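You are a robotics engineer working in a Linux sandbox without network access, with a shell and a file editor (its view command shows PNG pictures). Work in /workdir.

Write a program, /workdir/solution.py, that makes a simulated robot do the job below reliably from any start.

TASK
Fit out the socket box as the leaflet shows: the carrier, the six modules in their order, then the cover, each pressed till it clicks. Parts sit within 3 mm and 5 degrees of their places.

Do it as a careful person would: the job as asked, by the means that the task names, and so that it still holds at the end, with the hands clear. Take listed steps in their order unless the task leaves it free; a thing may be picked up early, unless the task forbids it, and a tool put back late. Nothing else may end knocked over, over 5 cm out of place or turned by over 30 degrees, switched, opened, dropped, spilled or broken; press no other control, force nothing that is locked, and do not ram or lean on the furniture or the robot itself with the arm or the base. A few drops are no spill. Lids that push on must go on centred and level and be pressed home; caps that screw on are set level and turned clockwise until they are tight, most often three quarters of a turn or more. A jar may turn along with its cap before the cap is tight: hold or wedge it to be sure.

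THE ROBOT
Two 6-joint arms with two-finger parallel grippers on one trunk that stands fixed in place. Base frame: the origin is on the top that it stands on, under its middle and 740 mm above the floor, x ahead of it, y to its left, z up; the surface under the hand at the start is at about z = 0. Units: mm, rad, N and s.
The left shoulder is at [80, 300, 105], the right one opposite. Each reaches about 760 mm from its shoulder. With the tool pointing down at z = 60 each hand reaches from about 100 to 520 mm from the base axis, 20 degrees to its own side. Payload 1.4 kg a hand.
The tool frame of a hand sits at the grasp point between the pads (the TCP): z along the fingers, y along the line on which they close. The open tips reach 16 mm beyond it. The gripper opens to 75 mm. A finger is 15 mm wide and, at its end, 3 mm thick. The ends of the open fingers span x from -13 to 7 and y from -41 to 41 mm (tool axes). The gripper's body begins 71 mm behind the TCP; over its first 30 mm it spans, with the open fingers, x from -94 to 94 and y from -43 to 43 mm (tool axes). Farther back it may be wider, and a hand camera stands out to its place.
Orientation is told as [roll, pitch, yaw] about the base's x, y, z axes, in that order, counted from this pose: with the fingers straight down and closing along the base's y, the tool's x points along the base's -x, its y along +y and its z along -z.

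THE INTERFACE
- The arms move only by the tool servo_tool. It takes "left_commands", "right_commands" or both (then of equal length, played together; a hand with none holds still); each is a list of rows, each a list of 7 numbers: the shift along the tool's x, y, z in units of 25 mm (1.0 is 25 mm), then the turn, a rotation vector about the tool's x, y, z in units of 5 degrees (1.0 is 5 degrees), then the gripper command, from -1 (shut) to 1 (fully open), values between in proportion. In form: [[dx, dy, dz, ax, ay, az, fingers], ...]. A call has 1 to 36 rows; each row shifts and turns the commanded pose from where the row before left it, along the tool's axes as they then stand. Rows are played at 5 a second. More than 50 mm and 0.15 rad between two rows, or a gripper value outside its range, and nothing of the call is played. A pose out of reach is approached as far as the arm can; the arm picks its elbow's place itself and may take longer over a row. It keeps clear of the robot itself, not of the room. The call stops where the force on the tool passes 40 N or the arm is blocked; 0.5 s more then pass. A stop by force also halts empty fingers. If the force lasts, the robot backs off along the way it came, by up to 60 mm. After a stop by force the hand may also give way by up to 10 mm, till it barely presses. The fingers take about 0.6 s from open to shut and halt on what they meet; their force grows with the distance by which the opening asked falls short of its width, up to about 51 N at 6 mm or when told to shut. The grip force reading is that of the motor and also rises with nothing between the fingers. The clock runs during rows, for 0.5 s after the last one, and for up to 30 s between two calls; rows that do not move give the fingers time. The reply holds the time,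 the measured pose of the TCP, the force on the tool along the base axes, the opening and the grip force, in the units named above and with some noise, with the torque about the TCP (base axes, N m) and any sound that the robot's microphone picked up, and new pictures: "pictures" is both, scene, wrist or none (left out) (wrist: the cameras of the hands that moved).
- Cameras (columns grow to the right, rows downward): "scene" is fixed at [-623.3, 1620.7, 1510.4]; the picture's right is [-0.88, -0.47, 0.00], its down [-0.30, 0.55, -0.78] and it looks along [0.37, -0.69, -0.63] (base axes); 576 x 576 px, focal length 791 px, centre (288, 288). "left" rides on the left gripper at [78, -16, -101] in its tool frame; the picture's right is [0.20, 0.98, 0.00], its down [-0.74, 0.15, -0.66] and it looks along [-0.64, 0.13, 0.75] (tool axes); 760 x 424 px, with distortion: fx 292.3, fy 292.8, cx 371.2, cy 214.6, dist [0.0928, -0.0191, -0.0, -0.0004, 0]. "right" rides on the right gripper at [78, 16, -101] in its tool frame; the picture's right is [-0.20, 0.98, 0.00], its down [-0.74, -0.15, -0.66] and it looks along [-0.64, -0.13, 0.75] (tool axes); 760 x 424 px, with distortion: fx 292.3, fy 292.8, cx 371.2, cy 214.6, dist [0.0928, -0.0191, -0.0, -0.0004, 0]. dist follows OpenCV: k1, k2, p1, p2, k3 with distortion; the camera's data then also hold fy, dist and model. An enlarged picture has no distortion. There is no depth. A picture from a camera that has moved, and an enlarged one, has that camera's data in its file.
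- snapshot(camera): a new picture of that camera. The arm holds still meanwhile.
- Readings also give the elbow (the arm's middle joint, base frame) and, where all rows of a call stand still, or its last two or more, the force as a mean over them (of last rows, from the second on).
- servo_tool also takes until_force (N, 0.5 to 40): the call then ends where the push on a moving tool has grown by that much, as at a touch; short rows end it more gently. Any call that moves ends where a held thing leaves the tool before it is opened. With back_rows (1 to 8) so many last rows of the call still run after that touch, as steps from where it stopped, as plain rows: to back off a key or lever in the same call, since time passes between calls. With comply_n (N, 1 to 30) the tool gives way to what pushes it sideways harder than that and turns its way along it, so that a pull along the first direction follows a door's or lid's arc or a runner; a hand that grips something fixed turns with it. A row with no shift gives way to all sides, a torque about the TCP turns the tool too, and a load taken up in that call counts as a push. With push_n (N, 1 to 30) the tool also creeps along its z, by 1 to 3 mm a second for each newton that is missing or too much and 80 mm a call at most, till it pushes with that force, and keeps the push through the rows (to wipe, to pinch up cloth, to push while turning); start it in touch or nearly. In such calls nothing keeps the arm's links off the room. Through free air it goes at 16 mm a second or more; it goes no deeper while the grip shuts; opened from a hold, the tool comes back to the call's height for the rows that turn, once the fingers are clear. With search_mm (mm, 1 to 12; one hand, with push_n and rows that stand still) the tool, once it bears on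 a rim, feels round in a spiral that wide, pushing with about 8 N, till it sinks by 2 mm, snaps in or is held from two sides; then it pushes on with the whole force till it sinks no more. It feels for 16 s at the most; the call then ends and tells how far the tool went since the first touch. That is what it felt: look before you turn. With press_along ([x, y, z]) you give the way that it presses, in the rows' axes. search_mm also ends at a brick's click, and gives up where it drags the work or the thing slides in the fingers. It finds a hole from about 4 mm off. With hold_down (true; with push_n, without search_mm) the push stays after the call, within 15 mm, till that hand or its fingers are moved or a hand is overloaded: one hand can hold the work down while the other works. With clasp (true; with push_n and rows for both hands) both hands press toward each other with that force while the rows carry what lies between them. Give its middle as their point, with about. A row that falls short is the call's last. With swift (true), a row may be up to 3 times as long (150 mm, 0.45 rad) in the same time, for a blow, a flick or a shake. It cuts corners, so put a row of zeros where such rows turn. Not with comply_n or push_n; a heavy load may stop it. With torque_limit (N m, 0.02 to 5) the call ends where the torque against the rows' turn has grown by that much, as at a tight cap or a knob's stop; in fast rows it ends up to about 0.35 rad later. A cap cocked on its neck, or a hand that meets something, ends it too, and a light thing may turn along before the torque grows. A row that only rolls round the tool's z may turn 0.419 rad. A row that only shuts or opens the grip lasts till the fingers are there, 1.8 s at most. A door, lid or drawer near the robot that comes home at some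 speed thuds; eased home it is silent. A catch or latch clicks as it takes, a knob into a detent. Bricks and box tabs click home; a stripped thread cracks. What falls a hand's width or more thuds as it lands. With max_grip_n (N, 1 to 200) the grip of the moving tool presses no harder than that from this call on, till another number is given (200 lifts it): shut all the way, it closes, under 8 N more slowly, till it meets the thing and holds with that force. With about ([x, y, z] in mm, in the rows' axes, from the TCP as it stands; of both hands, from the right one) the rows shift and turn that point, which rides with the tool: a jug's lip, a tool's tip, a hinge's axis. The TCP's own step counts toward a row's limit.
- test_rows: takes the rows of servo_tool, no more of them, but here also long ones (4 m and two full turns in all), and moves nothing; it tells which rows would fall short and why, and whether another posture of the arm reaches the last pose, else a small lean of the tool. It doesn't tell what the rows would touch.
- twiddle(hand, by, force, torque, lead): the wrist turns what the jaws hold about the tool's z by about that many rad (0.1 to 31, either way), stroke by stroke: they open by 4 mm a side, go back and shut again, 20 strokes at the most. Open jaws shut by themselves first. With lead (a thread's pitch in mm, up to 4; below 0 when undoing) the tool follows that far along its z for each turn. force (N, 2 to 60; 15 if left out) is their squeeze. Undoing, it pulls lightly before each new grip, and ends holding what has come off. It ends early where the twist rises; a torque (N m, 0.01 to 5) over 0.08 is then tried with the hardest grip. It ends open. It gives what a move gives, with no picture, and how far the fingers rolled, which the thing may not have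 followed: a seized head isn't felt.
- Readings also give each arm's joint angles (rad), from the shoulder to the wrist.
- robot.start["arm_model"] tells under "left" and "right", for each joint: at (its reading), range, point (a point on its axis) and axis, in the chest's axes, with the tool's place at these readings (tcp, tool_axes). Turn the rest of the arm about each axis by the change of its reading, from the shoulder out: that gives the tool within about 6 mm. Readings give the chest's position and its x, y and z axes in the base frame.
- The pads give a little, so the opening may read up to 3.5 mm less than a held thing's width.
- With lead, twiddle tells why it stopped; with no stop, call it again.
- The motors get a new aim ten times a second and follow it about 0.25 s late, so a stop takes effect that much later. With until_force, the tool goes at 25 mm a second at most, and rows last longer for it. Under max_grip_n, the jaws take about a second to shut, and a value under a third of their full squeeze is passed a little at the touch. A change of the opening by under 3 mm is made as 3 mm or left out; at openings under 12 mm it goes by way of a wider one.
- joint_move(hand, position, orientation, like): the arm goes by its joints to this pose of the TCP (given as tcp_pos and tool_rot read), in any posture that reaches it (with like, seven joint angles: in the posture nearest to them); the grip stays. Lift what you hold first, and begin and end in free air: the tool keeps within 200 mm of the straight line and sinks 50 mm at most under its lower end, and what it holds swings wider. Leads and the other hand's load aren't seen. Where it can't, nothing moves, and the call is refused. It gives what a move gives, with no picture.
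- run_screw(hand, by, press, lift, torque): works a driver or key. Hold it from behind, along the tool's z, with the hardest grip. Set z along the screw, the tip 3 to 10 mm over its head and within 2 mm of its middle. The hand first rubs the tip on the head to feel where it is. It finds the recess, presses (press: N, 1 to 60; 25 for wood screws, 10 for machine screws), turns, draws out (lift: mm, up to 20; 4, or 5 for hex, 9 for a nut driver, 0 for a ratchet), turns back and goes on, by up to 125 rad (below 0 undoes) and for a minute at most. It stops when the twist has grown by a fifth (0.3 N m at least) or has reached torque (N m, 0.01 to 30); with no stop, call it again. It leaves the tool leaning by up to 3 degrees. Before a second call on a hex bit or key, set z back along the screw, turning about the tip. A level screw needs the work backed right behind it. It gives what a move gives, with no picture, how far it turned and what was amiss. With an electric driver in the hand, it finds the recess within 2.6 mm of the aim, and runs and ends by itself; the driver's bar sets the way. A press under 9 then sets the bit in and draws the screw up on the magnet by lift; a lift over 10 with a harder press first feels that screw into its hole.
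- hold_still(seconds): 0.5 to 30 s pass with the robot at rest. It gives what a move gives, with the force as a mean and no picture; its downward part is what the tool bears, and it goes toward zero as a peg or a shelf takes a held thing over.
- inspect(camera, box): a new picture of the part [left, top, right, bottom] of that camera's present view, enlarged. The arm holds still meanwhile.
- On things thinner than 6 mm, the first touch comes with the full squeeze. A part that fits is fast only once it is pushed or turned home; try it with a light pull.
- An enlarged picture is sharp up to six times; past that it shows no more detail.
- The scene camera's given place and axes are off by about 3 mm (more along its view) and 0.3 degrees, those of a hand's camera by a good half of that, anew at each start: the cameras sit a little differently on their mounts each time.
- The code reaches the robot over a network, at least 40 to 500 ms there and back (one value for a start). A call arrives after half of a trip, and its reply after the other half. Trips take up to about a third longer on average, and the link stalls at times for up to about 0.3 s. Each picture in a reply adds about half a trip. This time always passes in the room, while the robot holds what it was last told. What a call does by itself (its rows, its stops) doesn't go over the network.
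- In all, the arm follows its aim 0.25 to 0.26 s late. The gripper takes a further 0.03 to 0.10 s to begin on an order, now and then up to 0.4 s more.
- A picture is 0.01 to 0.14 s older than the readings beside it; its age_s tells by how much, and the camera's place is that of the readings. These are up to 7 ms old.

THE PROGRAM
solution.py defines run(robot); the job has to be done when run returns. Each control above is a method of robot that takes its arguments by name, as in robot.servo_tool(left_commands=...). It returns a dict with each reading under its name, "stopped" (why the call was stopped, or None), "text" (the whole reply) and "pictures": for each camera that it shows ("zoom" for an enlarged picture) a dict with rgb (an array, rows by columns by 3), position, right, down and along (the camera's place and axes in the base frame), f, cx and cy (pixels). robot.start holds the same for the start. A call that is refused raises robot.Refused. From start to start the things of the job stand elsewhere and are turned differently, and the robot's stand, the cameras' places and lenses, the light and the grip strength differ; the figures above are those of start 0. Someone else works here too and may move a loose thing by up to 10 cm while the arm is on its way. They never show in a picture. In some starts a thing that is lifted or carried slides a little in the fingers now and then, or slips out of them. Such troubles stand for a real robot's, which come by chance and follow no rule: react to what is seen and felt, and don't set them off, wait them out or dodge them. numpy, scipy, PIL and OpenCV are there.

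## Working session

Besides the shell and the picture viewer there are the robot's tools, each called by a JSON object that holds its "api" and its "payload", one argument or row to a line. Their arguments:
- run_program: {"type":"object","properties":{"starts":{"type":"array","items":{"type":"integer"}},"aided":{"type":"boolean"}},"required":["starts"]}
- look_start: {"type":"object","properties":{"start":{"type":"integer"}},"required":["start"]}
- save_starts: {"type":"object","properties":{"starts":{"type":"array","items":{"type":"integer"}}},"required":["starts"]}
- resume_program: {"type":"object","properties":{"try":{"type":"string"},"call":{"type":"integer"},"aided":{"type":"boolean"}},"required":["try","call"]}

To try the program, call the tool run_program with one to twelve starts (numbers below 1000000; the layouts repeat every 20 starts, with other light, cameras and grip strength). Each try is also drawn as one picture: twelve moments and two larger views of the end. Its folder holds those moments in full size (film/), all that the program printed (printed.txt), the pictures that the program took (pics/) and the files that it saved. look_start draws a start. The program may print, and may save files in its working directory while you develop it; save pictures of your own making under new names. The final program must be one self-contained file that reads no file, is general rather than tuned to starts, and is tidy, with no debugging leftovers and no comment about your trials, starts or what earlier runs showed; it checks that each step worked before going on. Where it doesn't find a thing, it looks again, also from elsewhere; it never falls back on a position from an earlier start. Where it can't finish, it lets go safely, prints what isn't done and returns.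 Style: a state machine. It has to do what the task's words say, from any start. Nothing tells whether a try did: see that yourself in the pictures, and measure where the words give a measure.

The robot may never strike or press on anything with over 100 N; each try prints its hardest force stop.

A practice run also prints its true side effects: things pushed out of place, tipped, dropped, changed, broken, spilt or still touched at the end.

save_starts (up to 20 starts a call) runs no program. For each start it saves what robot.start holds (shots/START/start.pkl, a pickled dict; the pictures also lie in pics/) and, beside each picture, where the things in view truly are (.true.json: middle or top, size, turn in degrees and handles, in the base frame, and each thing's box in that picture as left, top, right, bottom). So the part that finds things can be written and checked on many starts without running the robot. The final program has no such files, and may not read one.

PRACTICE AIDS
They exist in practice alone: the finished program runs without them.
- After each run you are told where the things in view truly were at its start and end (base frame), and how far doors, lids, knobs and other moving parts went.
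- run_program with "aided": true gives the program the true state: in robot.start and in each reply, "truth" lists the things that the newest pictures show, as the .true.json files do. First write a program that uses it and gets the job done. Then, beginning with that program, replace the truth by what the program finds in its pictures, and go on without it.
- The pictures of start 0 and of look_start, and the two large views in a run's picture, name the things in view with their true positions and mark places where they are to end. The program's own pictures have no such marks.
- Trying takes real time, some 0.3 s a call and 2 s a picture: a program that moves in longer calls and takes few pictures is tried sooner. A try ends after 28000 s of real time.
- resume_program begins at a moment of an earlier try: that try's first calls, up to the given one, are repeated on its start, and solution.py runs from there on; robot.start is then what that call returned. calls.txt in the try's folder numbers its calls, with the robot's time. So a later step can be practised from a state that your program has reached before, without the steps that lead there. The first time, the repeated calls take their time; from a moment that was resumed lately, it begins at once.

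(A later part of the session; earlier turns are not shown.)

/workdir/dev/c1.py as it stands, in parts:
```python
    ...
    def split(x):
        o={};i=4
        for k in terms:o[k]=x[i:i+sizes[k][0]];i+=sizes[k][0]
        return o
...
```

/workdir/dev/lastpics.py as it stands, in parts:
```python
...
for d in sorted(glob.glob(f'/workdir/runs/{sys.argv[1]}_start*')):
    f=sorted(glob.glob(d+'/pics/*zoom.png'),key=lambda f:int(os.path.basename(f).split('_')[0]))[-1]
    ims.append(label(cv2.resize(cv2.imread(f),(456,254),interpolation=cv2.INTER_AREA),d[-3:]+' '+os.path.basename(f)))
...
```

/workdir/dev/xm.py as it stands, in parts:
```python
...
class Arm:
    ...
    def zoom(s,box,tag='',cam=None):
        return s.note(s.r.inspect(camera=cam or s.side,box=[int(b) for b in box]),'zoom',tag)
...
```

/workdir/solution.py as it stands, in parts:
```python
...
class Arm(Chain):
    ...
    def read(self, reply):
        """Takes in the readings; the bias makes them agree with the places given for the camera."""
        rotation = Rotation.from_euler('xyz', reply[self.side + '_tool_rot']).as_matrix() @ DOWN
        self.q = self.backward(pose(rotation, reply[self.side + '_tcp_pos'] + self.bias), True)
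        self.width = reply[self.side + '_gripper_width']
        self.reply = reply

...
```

{"api": "run_program", "payload": {
  "starts": [167,168,169,170,171,172,173,174,175,176,177,178]
}}

```text
start 167: the program ran to its end; ended at 1112 s after 563 calls; force stops 0; side effects: none; picture: runs/056_start167/film.png
truly, at the start (base frame, mm): socket box middle [297.0, -65.0, 29.0], turned -16.0 degrees; carrier frame middle [267.0, 238.0, 16.0], turned -88.0 degrees; white power socket middle [435.0, -401.0, 25.0], turned 10.0 degrees; black rocker module middle [261.0, -260.0, 19.0], turned 76.0 degrees; yellow charger module middle [229.0, -453.0, 20.0], turned -58.0 degrees; green pilot light middle [396.0, -481.0, 20.0], turned -67.0 degrees; blue dimmer module middle [304.0, -472.0, 20.0], turned -88.0 degrees; red power socket middle [353.0, -381.0, 28.0], turned 119.0 degrees; cover frame middle [436.0, 257.0, 18.0], turned 148.0 degrees; socket cover board middle [319.0, 240.0, 5.0], turned -88.0 degrees; socket module board middle [322.0, -378.0, 5.0], turned -94.0 degrees; socket strip leaflet middle [569.0, -76.0, 133.0], turned -92.0 degrees
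truly, at the end (base frame, mm): socket box middle [297.0, -65.0, 29.0], turned -16.0 degrees; carrier frame middle [297.0, -65.0, 59.0], turned -16.0 degrees; white power socket middle [229.0, -45.0, 61.0], turned -16.0 degrees; black rocker module middle [263.0, -55.0, 62.0], turned 163.0 degrees; yellow charger module middle [285.0, -62.0, 61.0], turned 164.0 degrees; green pilot light middle [308.0, -68.0, 62.0], turned 164.0 degrees; blue dimmer module middle [330.0, -75.0, 64.0], turned 164.0 degrees; red power socket middle [364.0, -85.0, 61.0], turned 164.0 degrees; cover frame middle [297.0, -65.0, 68.0], turned 164.0 degrees; socket module board middle [322.0, -378.0, 5.0], turned -94.0 degrees; socket cover board middle [319.0, 240.0, 5.0], turned -88.0 degrees
All parts are fitted.

start 168: the program ran to its end; ended at 1078 s after 642 calls; force stops 0; side effects: none; picture: runs/056_start168/film.png
truly, at the start (base frame, mm): socket box middle [296.0, -37.0, 29.0], turned -132.0 degrees; carrier frame middle [246.0, 291.0, 16.0], turned 75.0 degrees; white power socket middle [201.0, -428.0, 24.0], turned 175.0 degrees; black rocker module middle [327.0, -380.0, 20.0], turned 11.0 degrees; yellow charger module middle [395.0, -267.0, 20.0], turned -125.0 degrees; green pilot light middle [258.0, -255.0, 20.0], turned -50.0 degrees; blue dimmer module middle [404.0, -375.0, 20.0], turned 88.0 degrees; red power socket middle [264.0, -353.0, 28.0], turned -167.0 degrees; cover frame middle [381.0, 298.0, 19.0], turned -92.0 degrees; socket cover board middle [329.0, 300.0, 5.0], turned -92.0 degrees; socket module board middle [322.0, -323.0, 5.0], turned -91.0 degrees; socket strip leaflet middle [574.0, -99.0, 133.0], turned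 -85.0 degrees
truly, at the end (base frame, mm): socket box middle [296.0, -37.0, 29.0], turned -132.0 degrees; carrier frame middle [296.0, -37.0, 59.0], turned 48.0 degrees; white power socket middle [342.0, 15.0, 61.0], turned -132.0 degrees; black rocker module middle [319.0, -11.0, 62.0], turned -132.0 degrees; yellow charger module middle [303.0, -28.0, 61.0], turned -132.0 degrees; green pilot light middle [288.0, -46.0, 62.0], turned -131.0 degrees; blue dimmer module middle [272.0, -63.0, 64.0], turned -132.0 degrees; red power socket middle [249.0, -89.0, 61.0], turned -132.0 degrees; cover frame middle [296.0, -37.0, 68.0], turned -132.0 degrees; socket module board middle [322.0, -323.0, 5.0], turned -91.0 degrees; socket cover board middle [329.0, 300.0, 5.0], turned -92.0 degrees
Setback in approach: stopped in row 7 (right hand): the held thing left the tool; the commanded pose is now the measured one.
Setback in lower: the yellow charger did not go in.
All parts are fitted.

start 169: the program ran to its end; ended at 1026 s after 572 calls; force stops 0; side effects: none; picture: runs/056_start169/film.png
truly, at the start (base frame, mm): socket box middle [293.0, 83.0, 29.0], turned -93.0 degrees; carrier frame middle [161.0, 301.0, 13.0], turned -91.0 degrees; white power socket middle [365.0, -318.0, 28.0], turned 166.0 degrees; black rocker module middle [271.0, -116.0, 20.0], turned 102.0 degrees; yellow charger module middle [380.0, -192.0, 20.0], turned 37.0 degrees; green pilot light middle [269.0, -213.0, 20.0], turned 85.0 degrees; blue dimmer module middle [180.0, -108.0, 17.0], turned 177.0 degrees; red power socket middle [190.0, -186.0, 28.0], turned 178.0 degrees; cover frame middle [394.0, 423.0, 18.0], turned -23.0 degrees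; socket module board middle [286.0, -212.0, 5.0], turned -93.0 degrees; socket cover board middle [275.0, 377.0, 5.0], turned -92.0 degrees; socket strip leaflet middle [525.0, 77.0, 133.0], turned -92.0 degrees
truly, at the end (base frame, mm): socket box middle [293.0, 83.0, 29.0], turned -93.0 degrees; carrier frame middle [293.0, 83.0, 59.0], turned 87.0 degrees; white power socket middle [297.0, 153.0, 61.0], turned -93.0 degrees; black rocker module middle [295.0, 118.0, 62.0], turned -93.0 degrees; yellow charger module middle [294.0, 94.0, 61.0], turned -93.0 degrees; green pilot light middle [293.0, 71.0, 62.0], turned -93.0 degrees; blue dimmer module middle [291.0, 47.0, 64.0], turned -93.0 degrees; red power socket middle [290.0, 13.0, 61.0], turned -93.0 degrees; cover frame middle [293.0, 83.0, 68.0], turned -93.0 degrees; socket cover board middle [275.0, 377.0, 5.0], turned -92.0 degrees; socket module board middle [286.0, -212.0, 5.0], turned -93.0 degrees
All parts are fitted.

start 170: the program ran to its end; ended at 920 s after 520 calls; force stops 0; side effects: none; picture: runs/056_start170/film.png
truly, at the start (base frame, mm): socket box middle [304.0, -31.0, 29.0], turned -8.0 degrees; carrier frame middle [228.0, 200.0, 16.0], turned -177.0 degrees; white power socket middle [226.0, -247.0, 28.0], turned -75.0 degrees; black rocker module middle [312.0, -377.0, 20.0], turned -143.0 degrees; yellow charger module middle [268.0, -436.0, 20.0], turned -13.0 degrees; green pilot light middle [436.0, -337.0, 17.0], turned 2.0 degrees; blue dimmer module middle [346.0, -287.0, 20.0], turned 78.0 degrees; red power socket middle [213.0, -333.0, 25.0], turned -78.0 degrees; cover frame middle [344.0, 401.0, 19.0], turned -98.0 degrees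; socket cover board middle [321.0, 309.0, 5.0], turned -83.0 degrees; socket module board middle [326.0, -321.0, 5.0], turned -85.0 degrees; socket strip leaflet middle [564.0, -80.0, 133.0], turned -90.0 degrees
truly, at the end (base frame, mm): socket box middle [304.0, -31.0, 29.0], turned -8.0 degrees; carrier frame middle [304.0, -31.0, 59.0], turned 172.0 degrees; white power socket middle [234.0, -21.0, 61.0], turned -8.0 degrees; black rocker module middle [269.0, -26.0, 62.0], turned 171.0 degrees; yellow charger module middle [292.0, -30.0, 61.0], turned 172.0 degrees; green pilot light middle [315.0, -33.0, 62.0], turned 172.0 degrees; blue dimmer module middle [338.0, -37.0, 64.0], turned 172.0 degrees; red power socket middle [373.0, -42.0, 61.0], turned -8.0 degrees; cover frame middle [304.0, -31.0, 68.0], turned 172.0 degrees; socket module board middle [326.0, -321.0, 5.0], turned -85.0 degrees; socket cover board middle [321.0, 309.0, 5.0], turned -83.0 degrees
All parts are fitted.

start 171: the program ran to its end; ended at 1119 s after 536 calls; force stops 0; side effects: none; picture: runs/056_start171/film.png
truly, at the start (base frame, mm): socket box middle [283.0, 165.0, 29.0], turned -172.0 degrees; carrier frame middle [279.0, 538.0, 16.0], turned -85.0 degrees; white power socket middle [329.0, -166.0, 28.0], turned -4.0 degrees; black rocker module middle [238.0, 41.0, 20.0], turned 89.0 degrees; yellow charger module middle [229.0, -154.0, 20.0], turned -55.0 degrees; green pilot light middle [260.0, -6.0, 20.0], turned 93.0 degrees; blue dimmer module middle [397.0, -130.0, 20.0], turned -10.0 degrees; red power socket middle [417.0, -15.0, 28.0], turned -33.0 degrees; cover frame middle [398.0, 602.0, 17.0], turned -81.0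 degrees; socket strip leaflet middle [576.0, 210.0, 133.0], turned -87.0 degrees; socket cover board middle [318.0, 502.0, 5.0], turned -80.0 degrees; socket module board middle [323.0, -70.0, 5.0], turned -95.0 degrees
truly, at the end (base frame, mm): socket box middle [283.0, 165.0, 29.0], turned -172.0 degrees; carrier frame middle [283.0, 165.0, 59.0], turned -172.0 degrees; white power socket middle [352.0, 175.0, 61.0], turned -173.0 degrees; black rocker module middle [318.0, 170.0, 62.0], turned -172.0 degrees; yellow charger module middle [294.0, 167.0, 61.0], turned -172.0 degrees; green pilot light middle [271.0, 164.0, 62.0], turned -172.0 degrees; blue dimmer module middle [248.0, 160.0, 65.0], turned -172.0 degrees; red power socket middle [213.0, 156.0, 61.0], turned 8.0 degrees; cover frame middle [283.0, 165.0, 68.0], turned -172.0 degrees; socket cover board middle [318.0, 502.0, 5.0], turned -80.0 degrees
All parts are fitted.

start 172: the program ran to its end; ended at 1175 s after 647 calls; force stops 0; side effects: none; picture: runs/056_start172/film.png
truly, at the start (base frame, mm): socket box middle [294.0, 161.0, 29.0], turned -175.0 degrees; carrier frame middle [219.0, 474.0, 14.0], turned 97.0 degrees; white power socket middle [449.0, -149.0, 25.0], turned -177.0 degrees; black rocker module middle [328.0, 32.0, 20.0], turned -120.0 degrees; yellow charger module middle [267.0, -188.0, 18.0], turned -82.0 degrees; green pilot light middle [426.0, -26.0, 20.0], turned -129.0 degrees; blue dimmer module middle [259.0, -122.0, 20.0], turned -118.0 degrees; red power socket middle [288.0, -68.0, 28.0], turned -92.0 degrees; cover frame middle [391.0, 621.0, 19.0], turned -43.0 degrees; socket strip leaflet middle [571.0, 262.0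, 133.0], turned -88.0 degrees; socket module board middle [338.0, -73.0, 5.0], turned -92.0 degrees; socket cover board middle [321.0, 543.0, 5.0], turned -86.0 degrees
truly, at the end (base frame, mm): socket box middle [294.0, 161.0, 29.0], turned -175.0 degrees; carrier frame middle [294.0, 161.0, 59.0], turned 5.0 degrees; white power socket middle [364.0, 167.0, 61.0], turned 4.0 degrees; black rocker module middle [329.0, 164.0, 62.0], turned -175.0 degrees; yellow charger module middle [306.0, 162.0, 61.0], turned -175.0 degrees; green pilot light middle [283.0, 160.0, 62.0], turned -175.0 degrees; blue dimmer module middle [259.0, 158.0, 64.0], turned -175.0 degrees; red power socket middle [225.0, 155.0, 61.0], turned 5.0 degrees; cover frame middle [294.0, 161.0, 68.0], turned -175.0 degrees; socket cover board middle [321.0, 543.0, 5.0], turned -86.0 degrees
All parts are fitted.

start 173: the program ran to its end; ended at 1210 s after 729 calls; force stops 1, the hardest at 40 N; side effects: none; picture: runs/056_start173/film.png
truly, at the start (base frame, mm): socket box middle [257.0, 17.0, 29.0], turned -143.0 degrees; carrier frame middle [286.0, 380.0, 16.0], turned -103.0 degrees; white power socket middle [406.0, -174.0, 28.0], turned 47.0 degrees; black rocker module middle [248.0, -217.0, 20.0], turned -145.0 degrees; yellow charger module middle [376.0, -333.0, 20.0], turned 142.0 degrees; green pilot light middle [383.0, -250.0, 20.0], turned 39.0 degrees; blue dimmer module middle [452.0, -250.0, 16.0], turned 2.0 degrees; red power socket middle [279.0, -290.0, 28.0], turned 73.0 degrees; cover frame middle [416.0, 378.0, 19.0], turned -77.0 degrees; socket module board middle [336.0, -270.0, 5.0], turned -88.0 degrees; socket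 cover board middle [315.0, 319.0, 5.0], turned -93.0 degrees; socket strip leaflet middle [578.0, 11.0, 133.0], turned -88.0 degrees
truly, at the end (base frame, mm): socket box middle [257.0, 17.0, 29.0], turned -143.0 degrees; carrier frame middle [257.0, 17.0, 59.0], turned -143.0 degrees; white power socket middle [313.0, 59.0, 61.0], turned 37.0 degrees; black rocker module middle [285.0, 38.0, 62.0], turned -143.0 degrees; yellow charger module middle [266.0, 24.0, 61.0], turned -143.0 degrees; green pilot light middle [247.0, 10.0, 62.0], turned -143.0 degrees; blue dimmer module middle [228.0, -5.0, 64.0], turned -143.0 degrees; red power socket middle [201.0, -26.0, 61.0], turned -143.0 degrees; cover frame middle [257.0, 17.0, 68.0], turned 37.0 degrees; socket cover board middle [315.0, 319.0, 5.0], turned -93.0 degrees; socket module board middle [336.0, -270.0, 5.0], turned -88.0 degrees
Setback in pick: the fingers did not get round the black rocker.
Setback in pick: the fingers did not get round the black rocker.
Setback in pick: the fingers did not get round the green pilot light.
Setback in pick: the red socket is not as it was.
All parts are fitted.

start 174: the program ran to its end; ended at 1119 s after 573 calls; force stops 0; side effects: none; picture: runs/056_start174/film.png
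truly, at the start (base frame, mm): socket box middle [211.0, 62.0, 29.0], turned -34.0 degrees; carrier frame middle [209.0, 408.0, 16.0], turned -88.0 degrees; white power socket middle [300.0, -309.0, 28.0], turned -106.0 degrees; black rocker module middle [274.0, -142.0, 20.0], turned 13.0 degrees; yellow charger module middle [216.0, -342.0, 18.0], turned -88.0 degrees; green pilot light middle [381.0, -182.0, 20.0], turned -23.0 degrees; blue dimmer module middle [383.0, -257.0, 20.0], turned -69.0 degrees; red power socket middle [211.0, -218.0, 28.0], turned -129.0 degrees; cover frame middle [366.0, 434.0, 19.0], turned -20.0 degrees; socket module board middle [284.0, -226.0, 5.0], turned -88.0 degrees; socket cover board middle [264.0, 381.0, 5.0], turned -85.0 degrees; socket strip leaflet middle [527.0, 72.0, 133.0], turned -88.0 degrees
truly, at the end (base frame, mm): socket box middle [211.0, 62.0, 29.0], turned -34.0 degrees; carrier frame middle [211.0, 62.0, 59.0], turned 146.0 degrees; white power socket middle [154.0, 102.0, 61.0], turned -34.0 degrees; black rocker module middle [182.0, 82.0, 62.0], turned -34.0 degrees; yellow charger module middle [202.0, 69.0, 61.0], turned -34.0 degrees; green pilot light middle [221.0, 55.0, 62.0], turned 145.0 degrees; blue dimmer module middle [240.0, 42.0, 64.0], turned -34.0 degrees; red power socket middle [269.0, 23.0, 61.0], turned 146.0 degrees; cover frame middle [211.0, 62.0, 68.0], turned -34.0 degrees; socket cover board middle [264.0, 381.0, 5.0], turned -85.0 degrees; socket module board middle [284.0, -226.0, 5.0], turned -88.0 degrees
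All parts are fitted.

start 175: the program ran to its end; ended at 1136 s after 674 calls; force stops 0; side effects: none; picture: runs/056_start175/film.png
truly, at the start (base frame, mm): socket box middle [227.0, 11.0, 29.0], turned 176.0 degrees; carrier frame middle [183.0, 283.0, 16.0], turned 86.0 degrees; white power socket middle [318.0, -376.0, 28.0], turned 34.0 degrees; black rocker module middle [238.0, -180.0, 20.0], turned -89.0 degrees; yellow charger module middle [263.0, -272.0, 20.0], turned -45.0 degrees; green pilot light middle [322.0, -163.0, 18.0], turned 103.0 degrees; blue dimmer module middle [384.0, -268.0, 18.0], turned -14.0 degrees; red power socket middle [197.0, -298.0, 28.0], turned -171.0 degrees; cover frame middle [389.0, 345.0, 18.0], turned 171.0 degrees; socket cover board middle [273.0, 293.0, 5.0], turned -88.0 degrees; socket module board middle [278.0, -280.0, 5.0], turned -91.0 degrees; socket strip leaflet middle [527.0, -1.0, 133.0], turned -91.0 degrees
truly, at the end (base frame, mm): socket box middle [227.0, 11.0, 29.0], turned 176.0 degrees; carrier frame middle [227.0, 11.0, 59.0], turned -4.0 degrees; white power socket middle [296.0, 5.0, 61.0], turned -4.0 degrees; black rocker module middle [262.0, 8.0, 62.0], turned 176.0 degrees; yellow charger module middle [238.0, 10.0, 61.0], turned 176.0 degrees; green pilot light middle [215.0, 11.0, 62.0], turned -4.0 degrees; blue dimmer module middle [191.0, 13.0, 65.0], turned 176.0 degrees; red power socket middle [157.0, 16.0, 61.0], turned 176.0 degrees; cover frame middle [227.0, 11.0, 68.0], turned 176.0 degrees; socket cover board middle [273.0, 293.0, 5.0], turned -88.0 degrees; socket module board middle [277.0, -280.0, 5.0], turned -91.0 degrees
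All parts are fitted.

start 176: the program ran to its end; ended at 1079 s after 633 calls; force stops 1, the hardest at 40 N; side effects: none; picture: runs/056_start176/film.png
truly, at the start (base frame, mm): socket box middle [308.0, -22.0, 29.0], turned -7.0 degrees; carrier frame middle [247.0, 263.0, 16.0], turned 94.0 degrees; white power socket middle [442.0, -327.0, 25.0], turned -60.0 degrees; black rocker module middle [427.0, -395.0, 20.0], turned 126.0 degrees; yellow charger module middle [345.0, -305.0, 20.0], turned 38.0 degrees; green pilot light middle [408.0, -230.0, 20.0], turned 25.0 degrees; blue dimmer module middle [321.0, -195.0, 16.0], turned 90.0 degrees; red power socket middle [251.0, -315.0, 28.0], turned 22.0 degrees; cover frame middle [361.0, 255.0, 19.0], turned 113.0 degrees; socket module board middle [330.0, -320.0, 5.0], turned -90.0 degrees; socket cover board middle [314.0, 212.0, 5.0], turned -85.0 degrees; socket strip leaflet middle [572.0, 33.0, 133.0], turned -89.0 degrees
truly, at the end (base frame, mm): socket box middle [308.0, -22.0, 29.0], turned -7.0 degrees; carrier frame middle [308.0, -22.0, 59.0], turned -7.0 degrees; white power socket middle [239.0, -13.0, 61.0], turned -7.0 degrees; black rocker module middle [273.0, -17.0, 62.0], turned 173.0 degrees; yellow charger module middle [296.0, -20.0, 61.0], turned 173.0 degrees; green pilot light middle [320.0, -23.0, 62.0], turned 173.0 degrees; blue dimmer module middle [343.0, -26.0, 64.0], turned 173.0 degrees; red power socket middle [378.0, -31.0, 61.0], turned -7.0 degrees; cover frame middle [308.0, -22.0, 68.0], turned 173.0 degrees; socket module board middle [330.0, -320.0, 5.0], turned -90.0 degrees; socket cover board middle [314.0, 212.0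, 5.0], turned -85.0 degrees
Setback in pick: the blue dimmer is not as it was.
All parts are fitted.

start 177: the program ran to its end; ended at 1120 s after 659 calls; force stops 0; side effects: none; picture: runs/056_start177/film.png
truly, at the start (base frame, mm): socket box middle [262.0, -22.0, 29.0], turned -95.0 degrees; carrier frame middle [326.0, 217.0, 16.0], turned 169.0 degrees; white power socket middle [400.0, -391.0, 28.0], turned -139.0 degrees; black rocker module middle [226.0, -246.0, 19.0], turned -169.0 degrees; yellow charger module middle [311.0, -394.0, 20.0], turned -111.0 degrees; green pilot light middle [353.0, -218.0, 20.0], turned 9.0 degrees; blue dimmer module middle [425.0, -255.0, 20.0], turned 97.0 degrees; red power socket middle [212.0, -314.0, 24.0], turned 172.0 degrees; cover frame middle [423.0, 299.0, 19.0], turned 178.0 degrees; socket cover board middle [327.0, 309.0, 5.0], turned -95.0 degrees; socket module board middle [330.0, -320.0, 5.0], turned -90.0 degrees; socket strip leaflet middle [570.0, -47.0, 133.0], turned -90.0 degrees
truly, at the end (base frame, mm): socket box middle [262.0, -22.0, 29.0], turned -95.0 degrees; carrier frame middle [262.0, -22.0, 59.0], turned 85.0 degrees; white power socket middle [268.0, 48.0, 61.0], turned -95.0 degrees; black rocker module middle [265.0, 13.0, 62.0], turned 85.0 degrees; yellow charger module middle [263.0, -10.0, 61.0], turned -95.0 degrees; green pilot light middle [261.0, -34.0, 62.0], turned -95.0 degrees; blue dimmer module middle [259.0, -57.0, 64.0], turned -95.0 degrees; red power socket middle [256.0, -91.0, 61.0], turned -95.0 degrees; cover frame middle [262.0, -22.0, 68.0], turned 85.0 degrees; socket module board middle [330.0, -320.0, 5.0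], turned -90.0 degrees; socket cover board middle [327.0, 309.0, 5.0], turned -95.0 degrees
All parts are fitted.

start 178: the program ran to its end; ended at 1115 s after 647 calls; force stops 0; side effects: none; picture: runs/056_start178/film.png
truly, at the start (base frame, mm): socket box middle [248.0, 35.0, 29.0], turned 179.0 degrees; carrier frame middle [212.0, 253.0, 16.0], turned 56.0 degrees; white power socket middle [393.0, -270.0, 25.0], turned -93.0 degrees; black rocker module middle [166.0, -291.0, 17.0], turned -180.0 degrees; yellow charger module middle [249.0, -274.0, 20.0], turned 88.0 degrees; green pilot light middle [299.0, -180.0, 20.0], turned 173.0 degrees; blue dimmer module middle [228.0, -161.0, 20.0], turned 93.0 degrees; red power socket middle [340.0, -100.0, 26.0], turned 138.0 degrees; cover frame middle [333.0, 333.0, 19.0], turned -84.0 degrees; socket cover board middle [282.0, 327.0, 5.0], turned -84.0 degrees; socket module board middle [280.0, -220.0, 5.0], turned -90.0 degrees; socket strip leaflet middle [527.0, 103.0, 133.0], turned -91.0 degrees
truly, at the end (base frame, mm): socket box middle [248.0, 35.0, 29.0], turned 179.0 degrees; carrier frame middle [248.0, 35.0, 59.0], turned -1.0 degrees; white power socket middle [318.0, 33.0, 61.0], turned 178.0 degrees; black rocker module middle [283.0, 34.0, 62.0], turned -1.0 degrees; yellow charger module middle [259.0, 35.0, 61.0], turned 178.0 degrees; green pilot light middle [236.0, 35.0, 63.0], turned -1.0 degrees; blue dimmer module middle [212.0, 36.0, 64.0], turned -2.0 degrees; red power socket middle [178.0, 37.0, 61.0], turned 178.0 degrees; cover frame middle [248.0, 35.0, 68.0], turned -1.0 degrees; socket cover board middle [282.0, 327.0, 5.0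], turned -84.0 degrees; socket module board middle [280.0, -220.0, 5.0], turned -90.0 degrees
All parts are fitted.
```

```bash
cd /workdir; md5sum solution.py; cat > /tmp/chk.py <<'E'
import numpy as np
R={167:"297 -65 -16|297 -65 59 -16|229 -45 61 -16|263 -55 62 163|285 -62 61 164|308 -68 62 164|330 -75 64 164|364 -85 61 164|297 -65 68 164",
168:"296 -37 -132|296 -37 59 48|342 15 61 -132|319 -11 62 -132|303 -28 61 -132|288 -46 62 -131|272 -63 64 -132|249 -89 61 -132|296 -37 68 -132",
169:"293 83 -93|293 83 59 87|297 153 61 -93|295 118 62 -93|294 94 61 -93|293 71 62 -93|291 47 64 -93|290 13 61 -93|293 83 68 -93",
170:"304 -31 -8|304 -31 59 172|234 -21 61 -8|269 -26 62 171|292 -30 61 172|315 -33 62 172|338 -37 64 172|373 -42 61 -8|304 -31 68 172",
171:"283 165 -172|283 165 59 -172|352 175 61 -173|318 170 62 -172|294 167 61 -172|271 164 62 -172|248 160 65 -172|213 156 61 8|283 165 68 -172",
172:"294 161 -175|294 161 59 5|364 167 61 4|329 164 62 -175|306 162 61 -175|283 160 62 -175|259 158 64 -175|225 155 61 5|294 161 68 -175",
173:"257 17 -143|257 17 59 -143|313 59 61 37|285 38 62 -143|266 24 61 -143|247 10 62 -143|228 -5 64 -143|201 -26 61 -143|257 17 68 37",
174:"211 62 -34|211 62 59 146|154 102 61 -34|182 82 62 -34|202 69 61 -34|221 55 62 145|240 42 64 -34|269 23 61 146|211 62 68 -34",
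175:"227 11 176|227 11 59 -4|296 5 61 -4|262 8 62 176|238 10 61 176|215 11 62 -4|191 13 65 176|157 16 61 176|227 11 68 176",
176:"308 -22 -7|308 -22 59 -7|239 -13 61 -7|273 -17 62 173|296 -20 61 173|320 -23 62 173|343 -26 64 173|378 -31 61 -7|308 -22 68 173",
177:"262 -22 -95|262 -22 59 85|268 48 61 -95|265 13 62 85|263 -10 61 -95|261 -34 62 -95|259 -57 64 -95|256 -91 61 -95|262 -22 68 85",
178:"248 35 179|248 35 59 -1|318 33 61 178|283 34 62 -1|259 35 61 178|236 35 63 -1|212 36 64 -2|178 37 61 178|248 35 68 -1"}
exec(open('/workdir/solution.py').read())
import re
S=np.array([0,-70,-35,-11.67,11.67,35,70,0]);Z=[59,61,62,61,62,64,61,68]
for k,v in R.items():
    r=[list(map(float,x.split())) for x in v.split('|')];b=r[0];p=np.array(r[1:]);a=np.radians(b[2])
    d=(p[:,:2]-b[:2])@np.array([[np.cos(a),-np.sin(a)],[np.sin(a),np.cos(a)]]);d[:,0]-=S
    print(k,'xy %.1f z %.0f yaw %.0f'%(np.hypot(*d.T).max(),abs(p[:,2]-Z).max(),abs((p[:,3]-b[2]+90)%180-90).max()))
E
python3 /tmp/chk.py; grep -n "^PITCH\|PITCH =" solution.py; for s in 173 176; do grep -n -i "force\|stopp" runs/056_start$s/calls.txt | head -5 | cut -c1-200; done
```

```text
98523663c56ed798453c08583e2e7b5b  solution.py
167 xy 1.0 z 0 yaw 1
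168 xy 0.9 z 0 yaw 1
169 xy 1.1 z 0 yaw 0
170 xy 1.3 z 0 yaw 1
171 xy 1.0 z 1 yaw 1
172 xy 0.7 z 0 yaw 1
173 xy 1.4 z 0 yaw 0
174 xy 1.3 z 0 yaw 1
175 xy 1.4 z 1 yaw 0
176 xy 0.8 z 0 yaw 0
177 xy 0.7 z 0 yaw 0
178 xy 1.1 z 1 yaw 1
169:CAP_FOOT, CAP_TOP, CAP_HALF, BOWL_FLOOR, PITCH = 24.7, 38.0, 22.5, 26.0, 23.5
```

View /workdir/runs/056_start173/film.png

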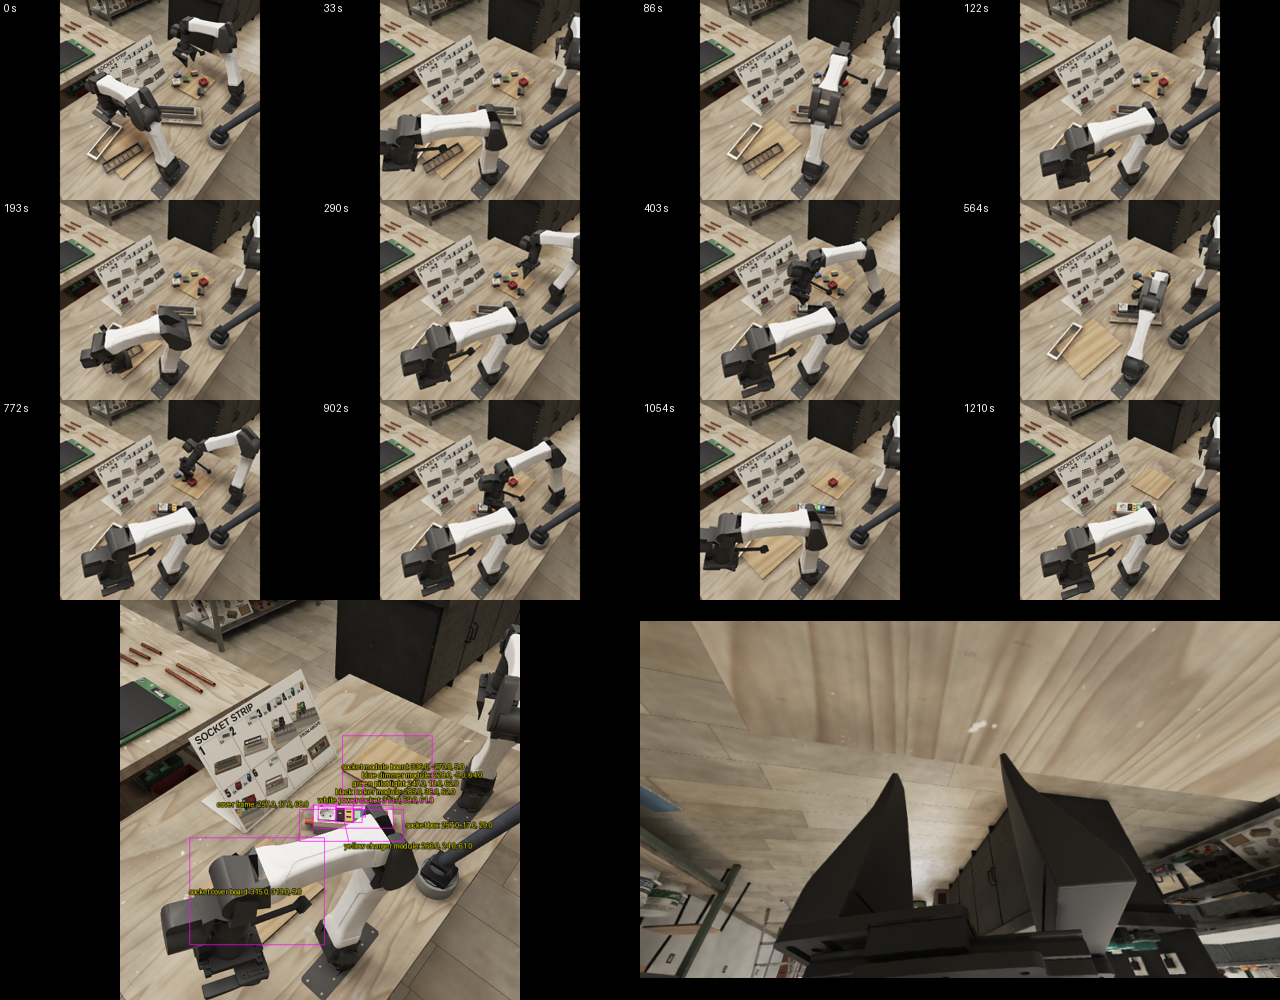

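```bash
cd /workdir; head -3 runs/056_start173/calls.txt | cut -c1-200; for s in 173 176; do echo == $s; cat runs/056_start$s/printed.txt; grep -n -i "stop\|40 N\|blocked" runs/056_start$s/calls.txt | head -5 | cut -c1-220; done; ls runs/056_start173 ; ls runs/056_start173/pics | head -5; ls runs/056_start173/pics | wc -l
python3 - <<'E'
import glob,cv2,numpy as np
ims=[]
for lay in range(20):
    c=[d for d in sorted(glob.glob('/workdir/runs/04[45]_start*')+glob.glob('/workdir/runs/056_start*')+glob.glob('/workdir/runs/04[0-3]_start*')) if int(d.split('start')[1])%20==lay and len(glob.glob(d+'/pics/*zoom.png'))>2]
    if not c:print('none',lay);continue
    z=sorted(glob.glob(c[-1]+'/pics/*zoom.png'))[1]
    im=cv2.imread(z);im=cv2.resize(im,(400,int(400*im.shape[0]/im.shape[1])),interpolation=cv2.INTER_AREA)[:400]
    o=np.zeros((400,400,3),np.uint8);o[:im.shape[0]]=im;cv2.putText(o,str(lay),(5,20),0,.7,(0,255,255),2);ims.append(o)
while len(ims)%5:ims.append(ims[0]*0)
cv2.imwrite('/workdir/pics/leaflets.png',np.vstack([np.hstack(ims[i:i+5]) for i in range(0,len(ims),5)]))
E
```

```text
1 0.8 s joint_move
2 4.6 s servo_tool
3 5.4 s joint_move
== 173
Setback in pick: the fingers did not get round the black rocker.
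Setback in pick: the fingers did not get round the black rocker.
Setback in pick: the fingers did not get round the green pilot light.
Setback in pick: the red socket is not as it was.
All parts are fitted.
== 176
Setback in pick: the blue dimmer is not as it was.
All parts are fitted.
calls.txt
film
film.png
pics
printed.txt
solution.py
000_left.json
000_left.png
000_right.json
000_right.png
000_scene.json
376
```

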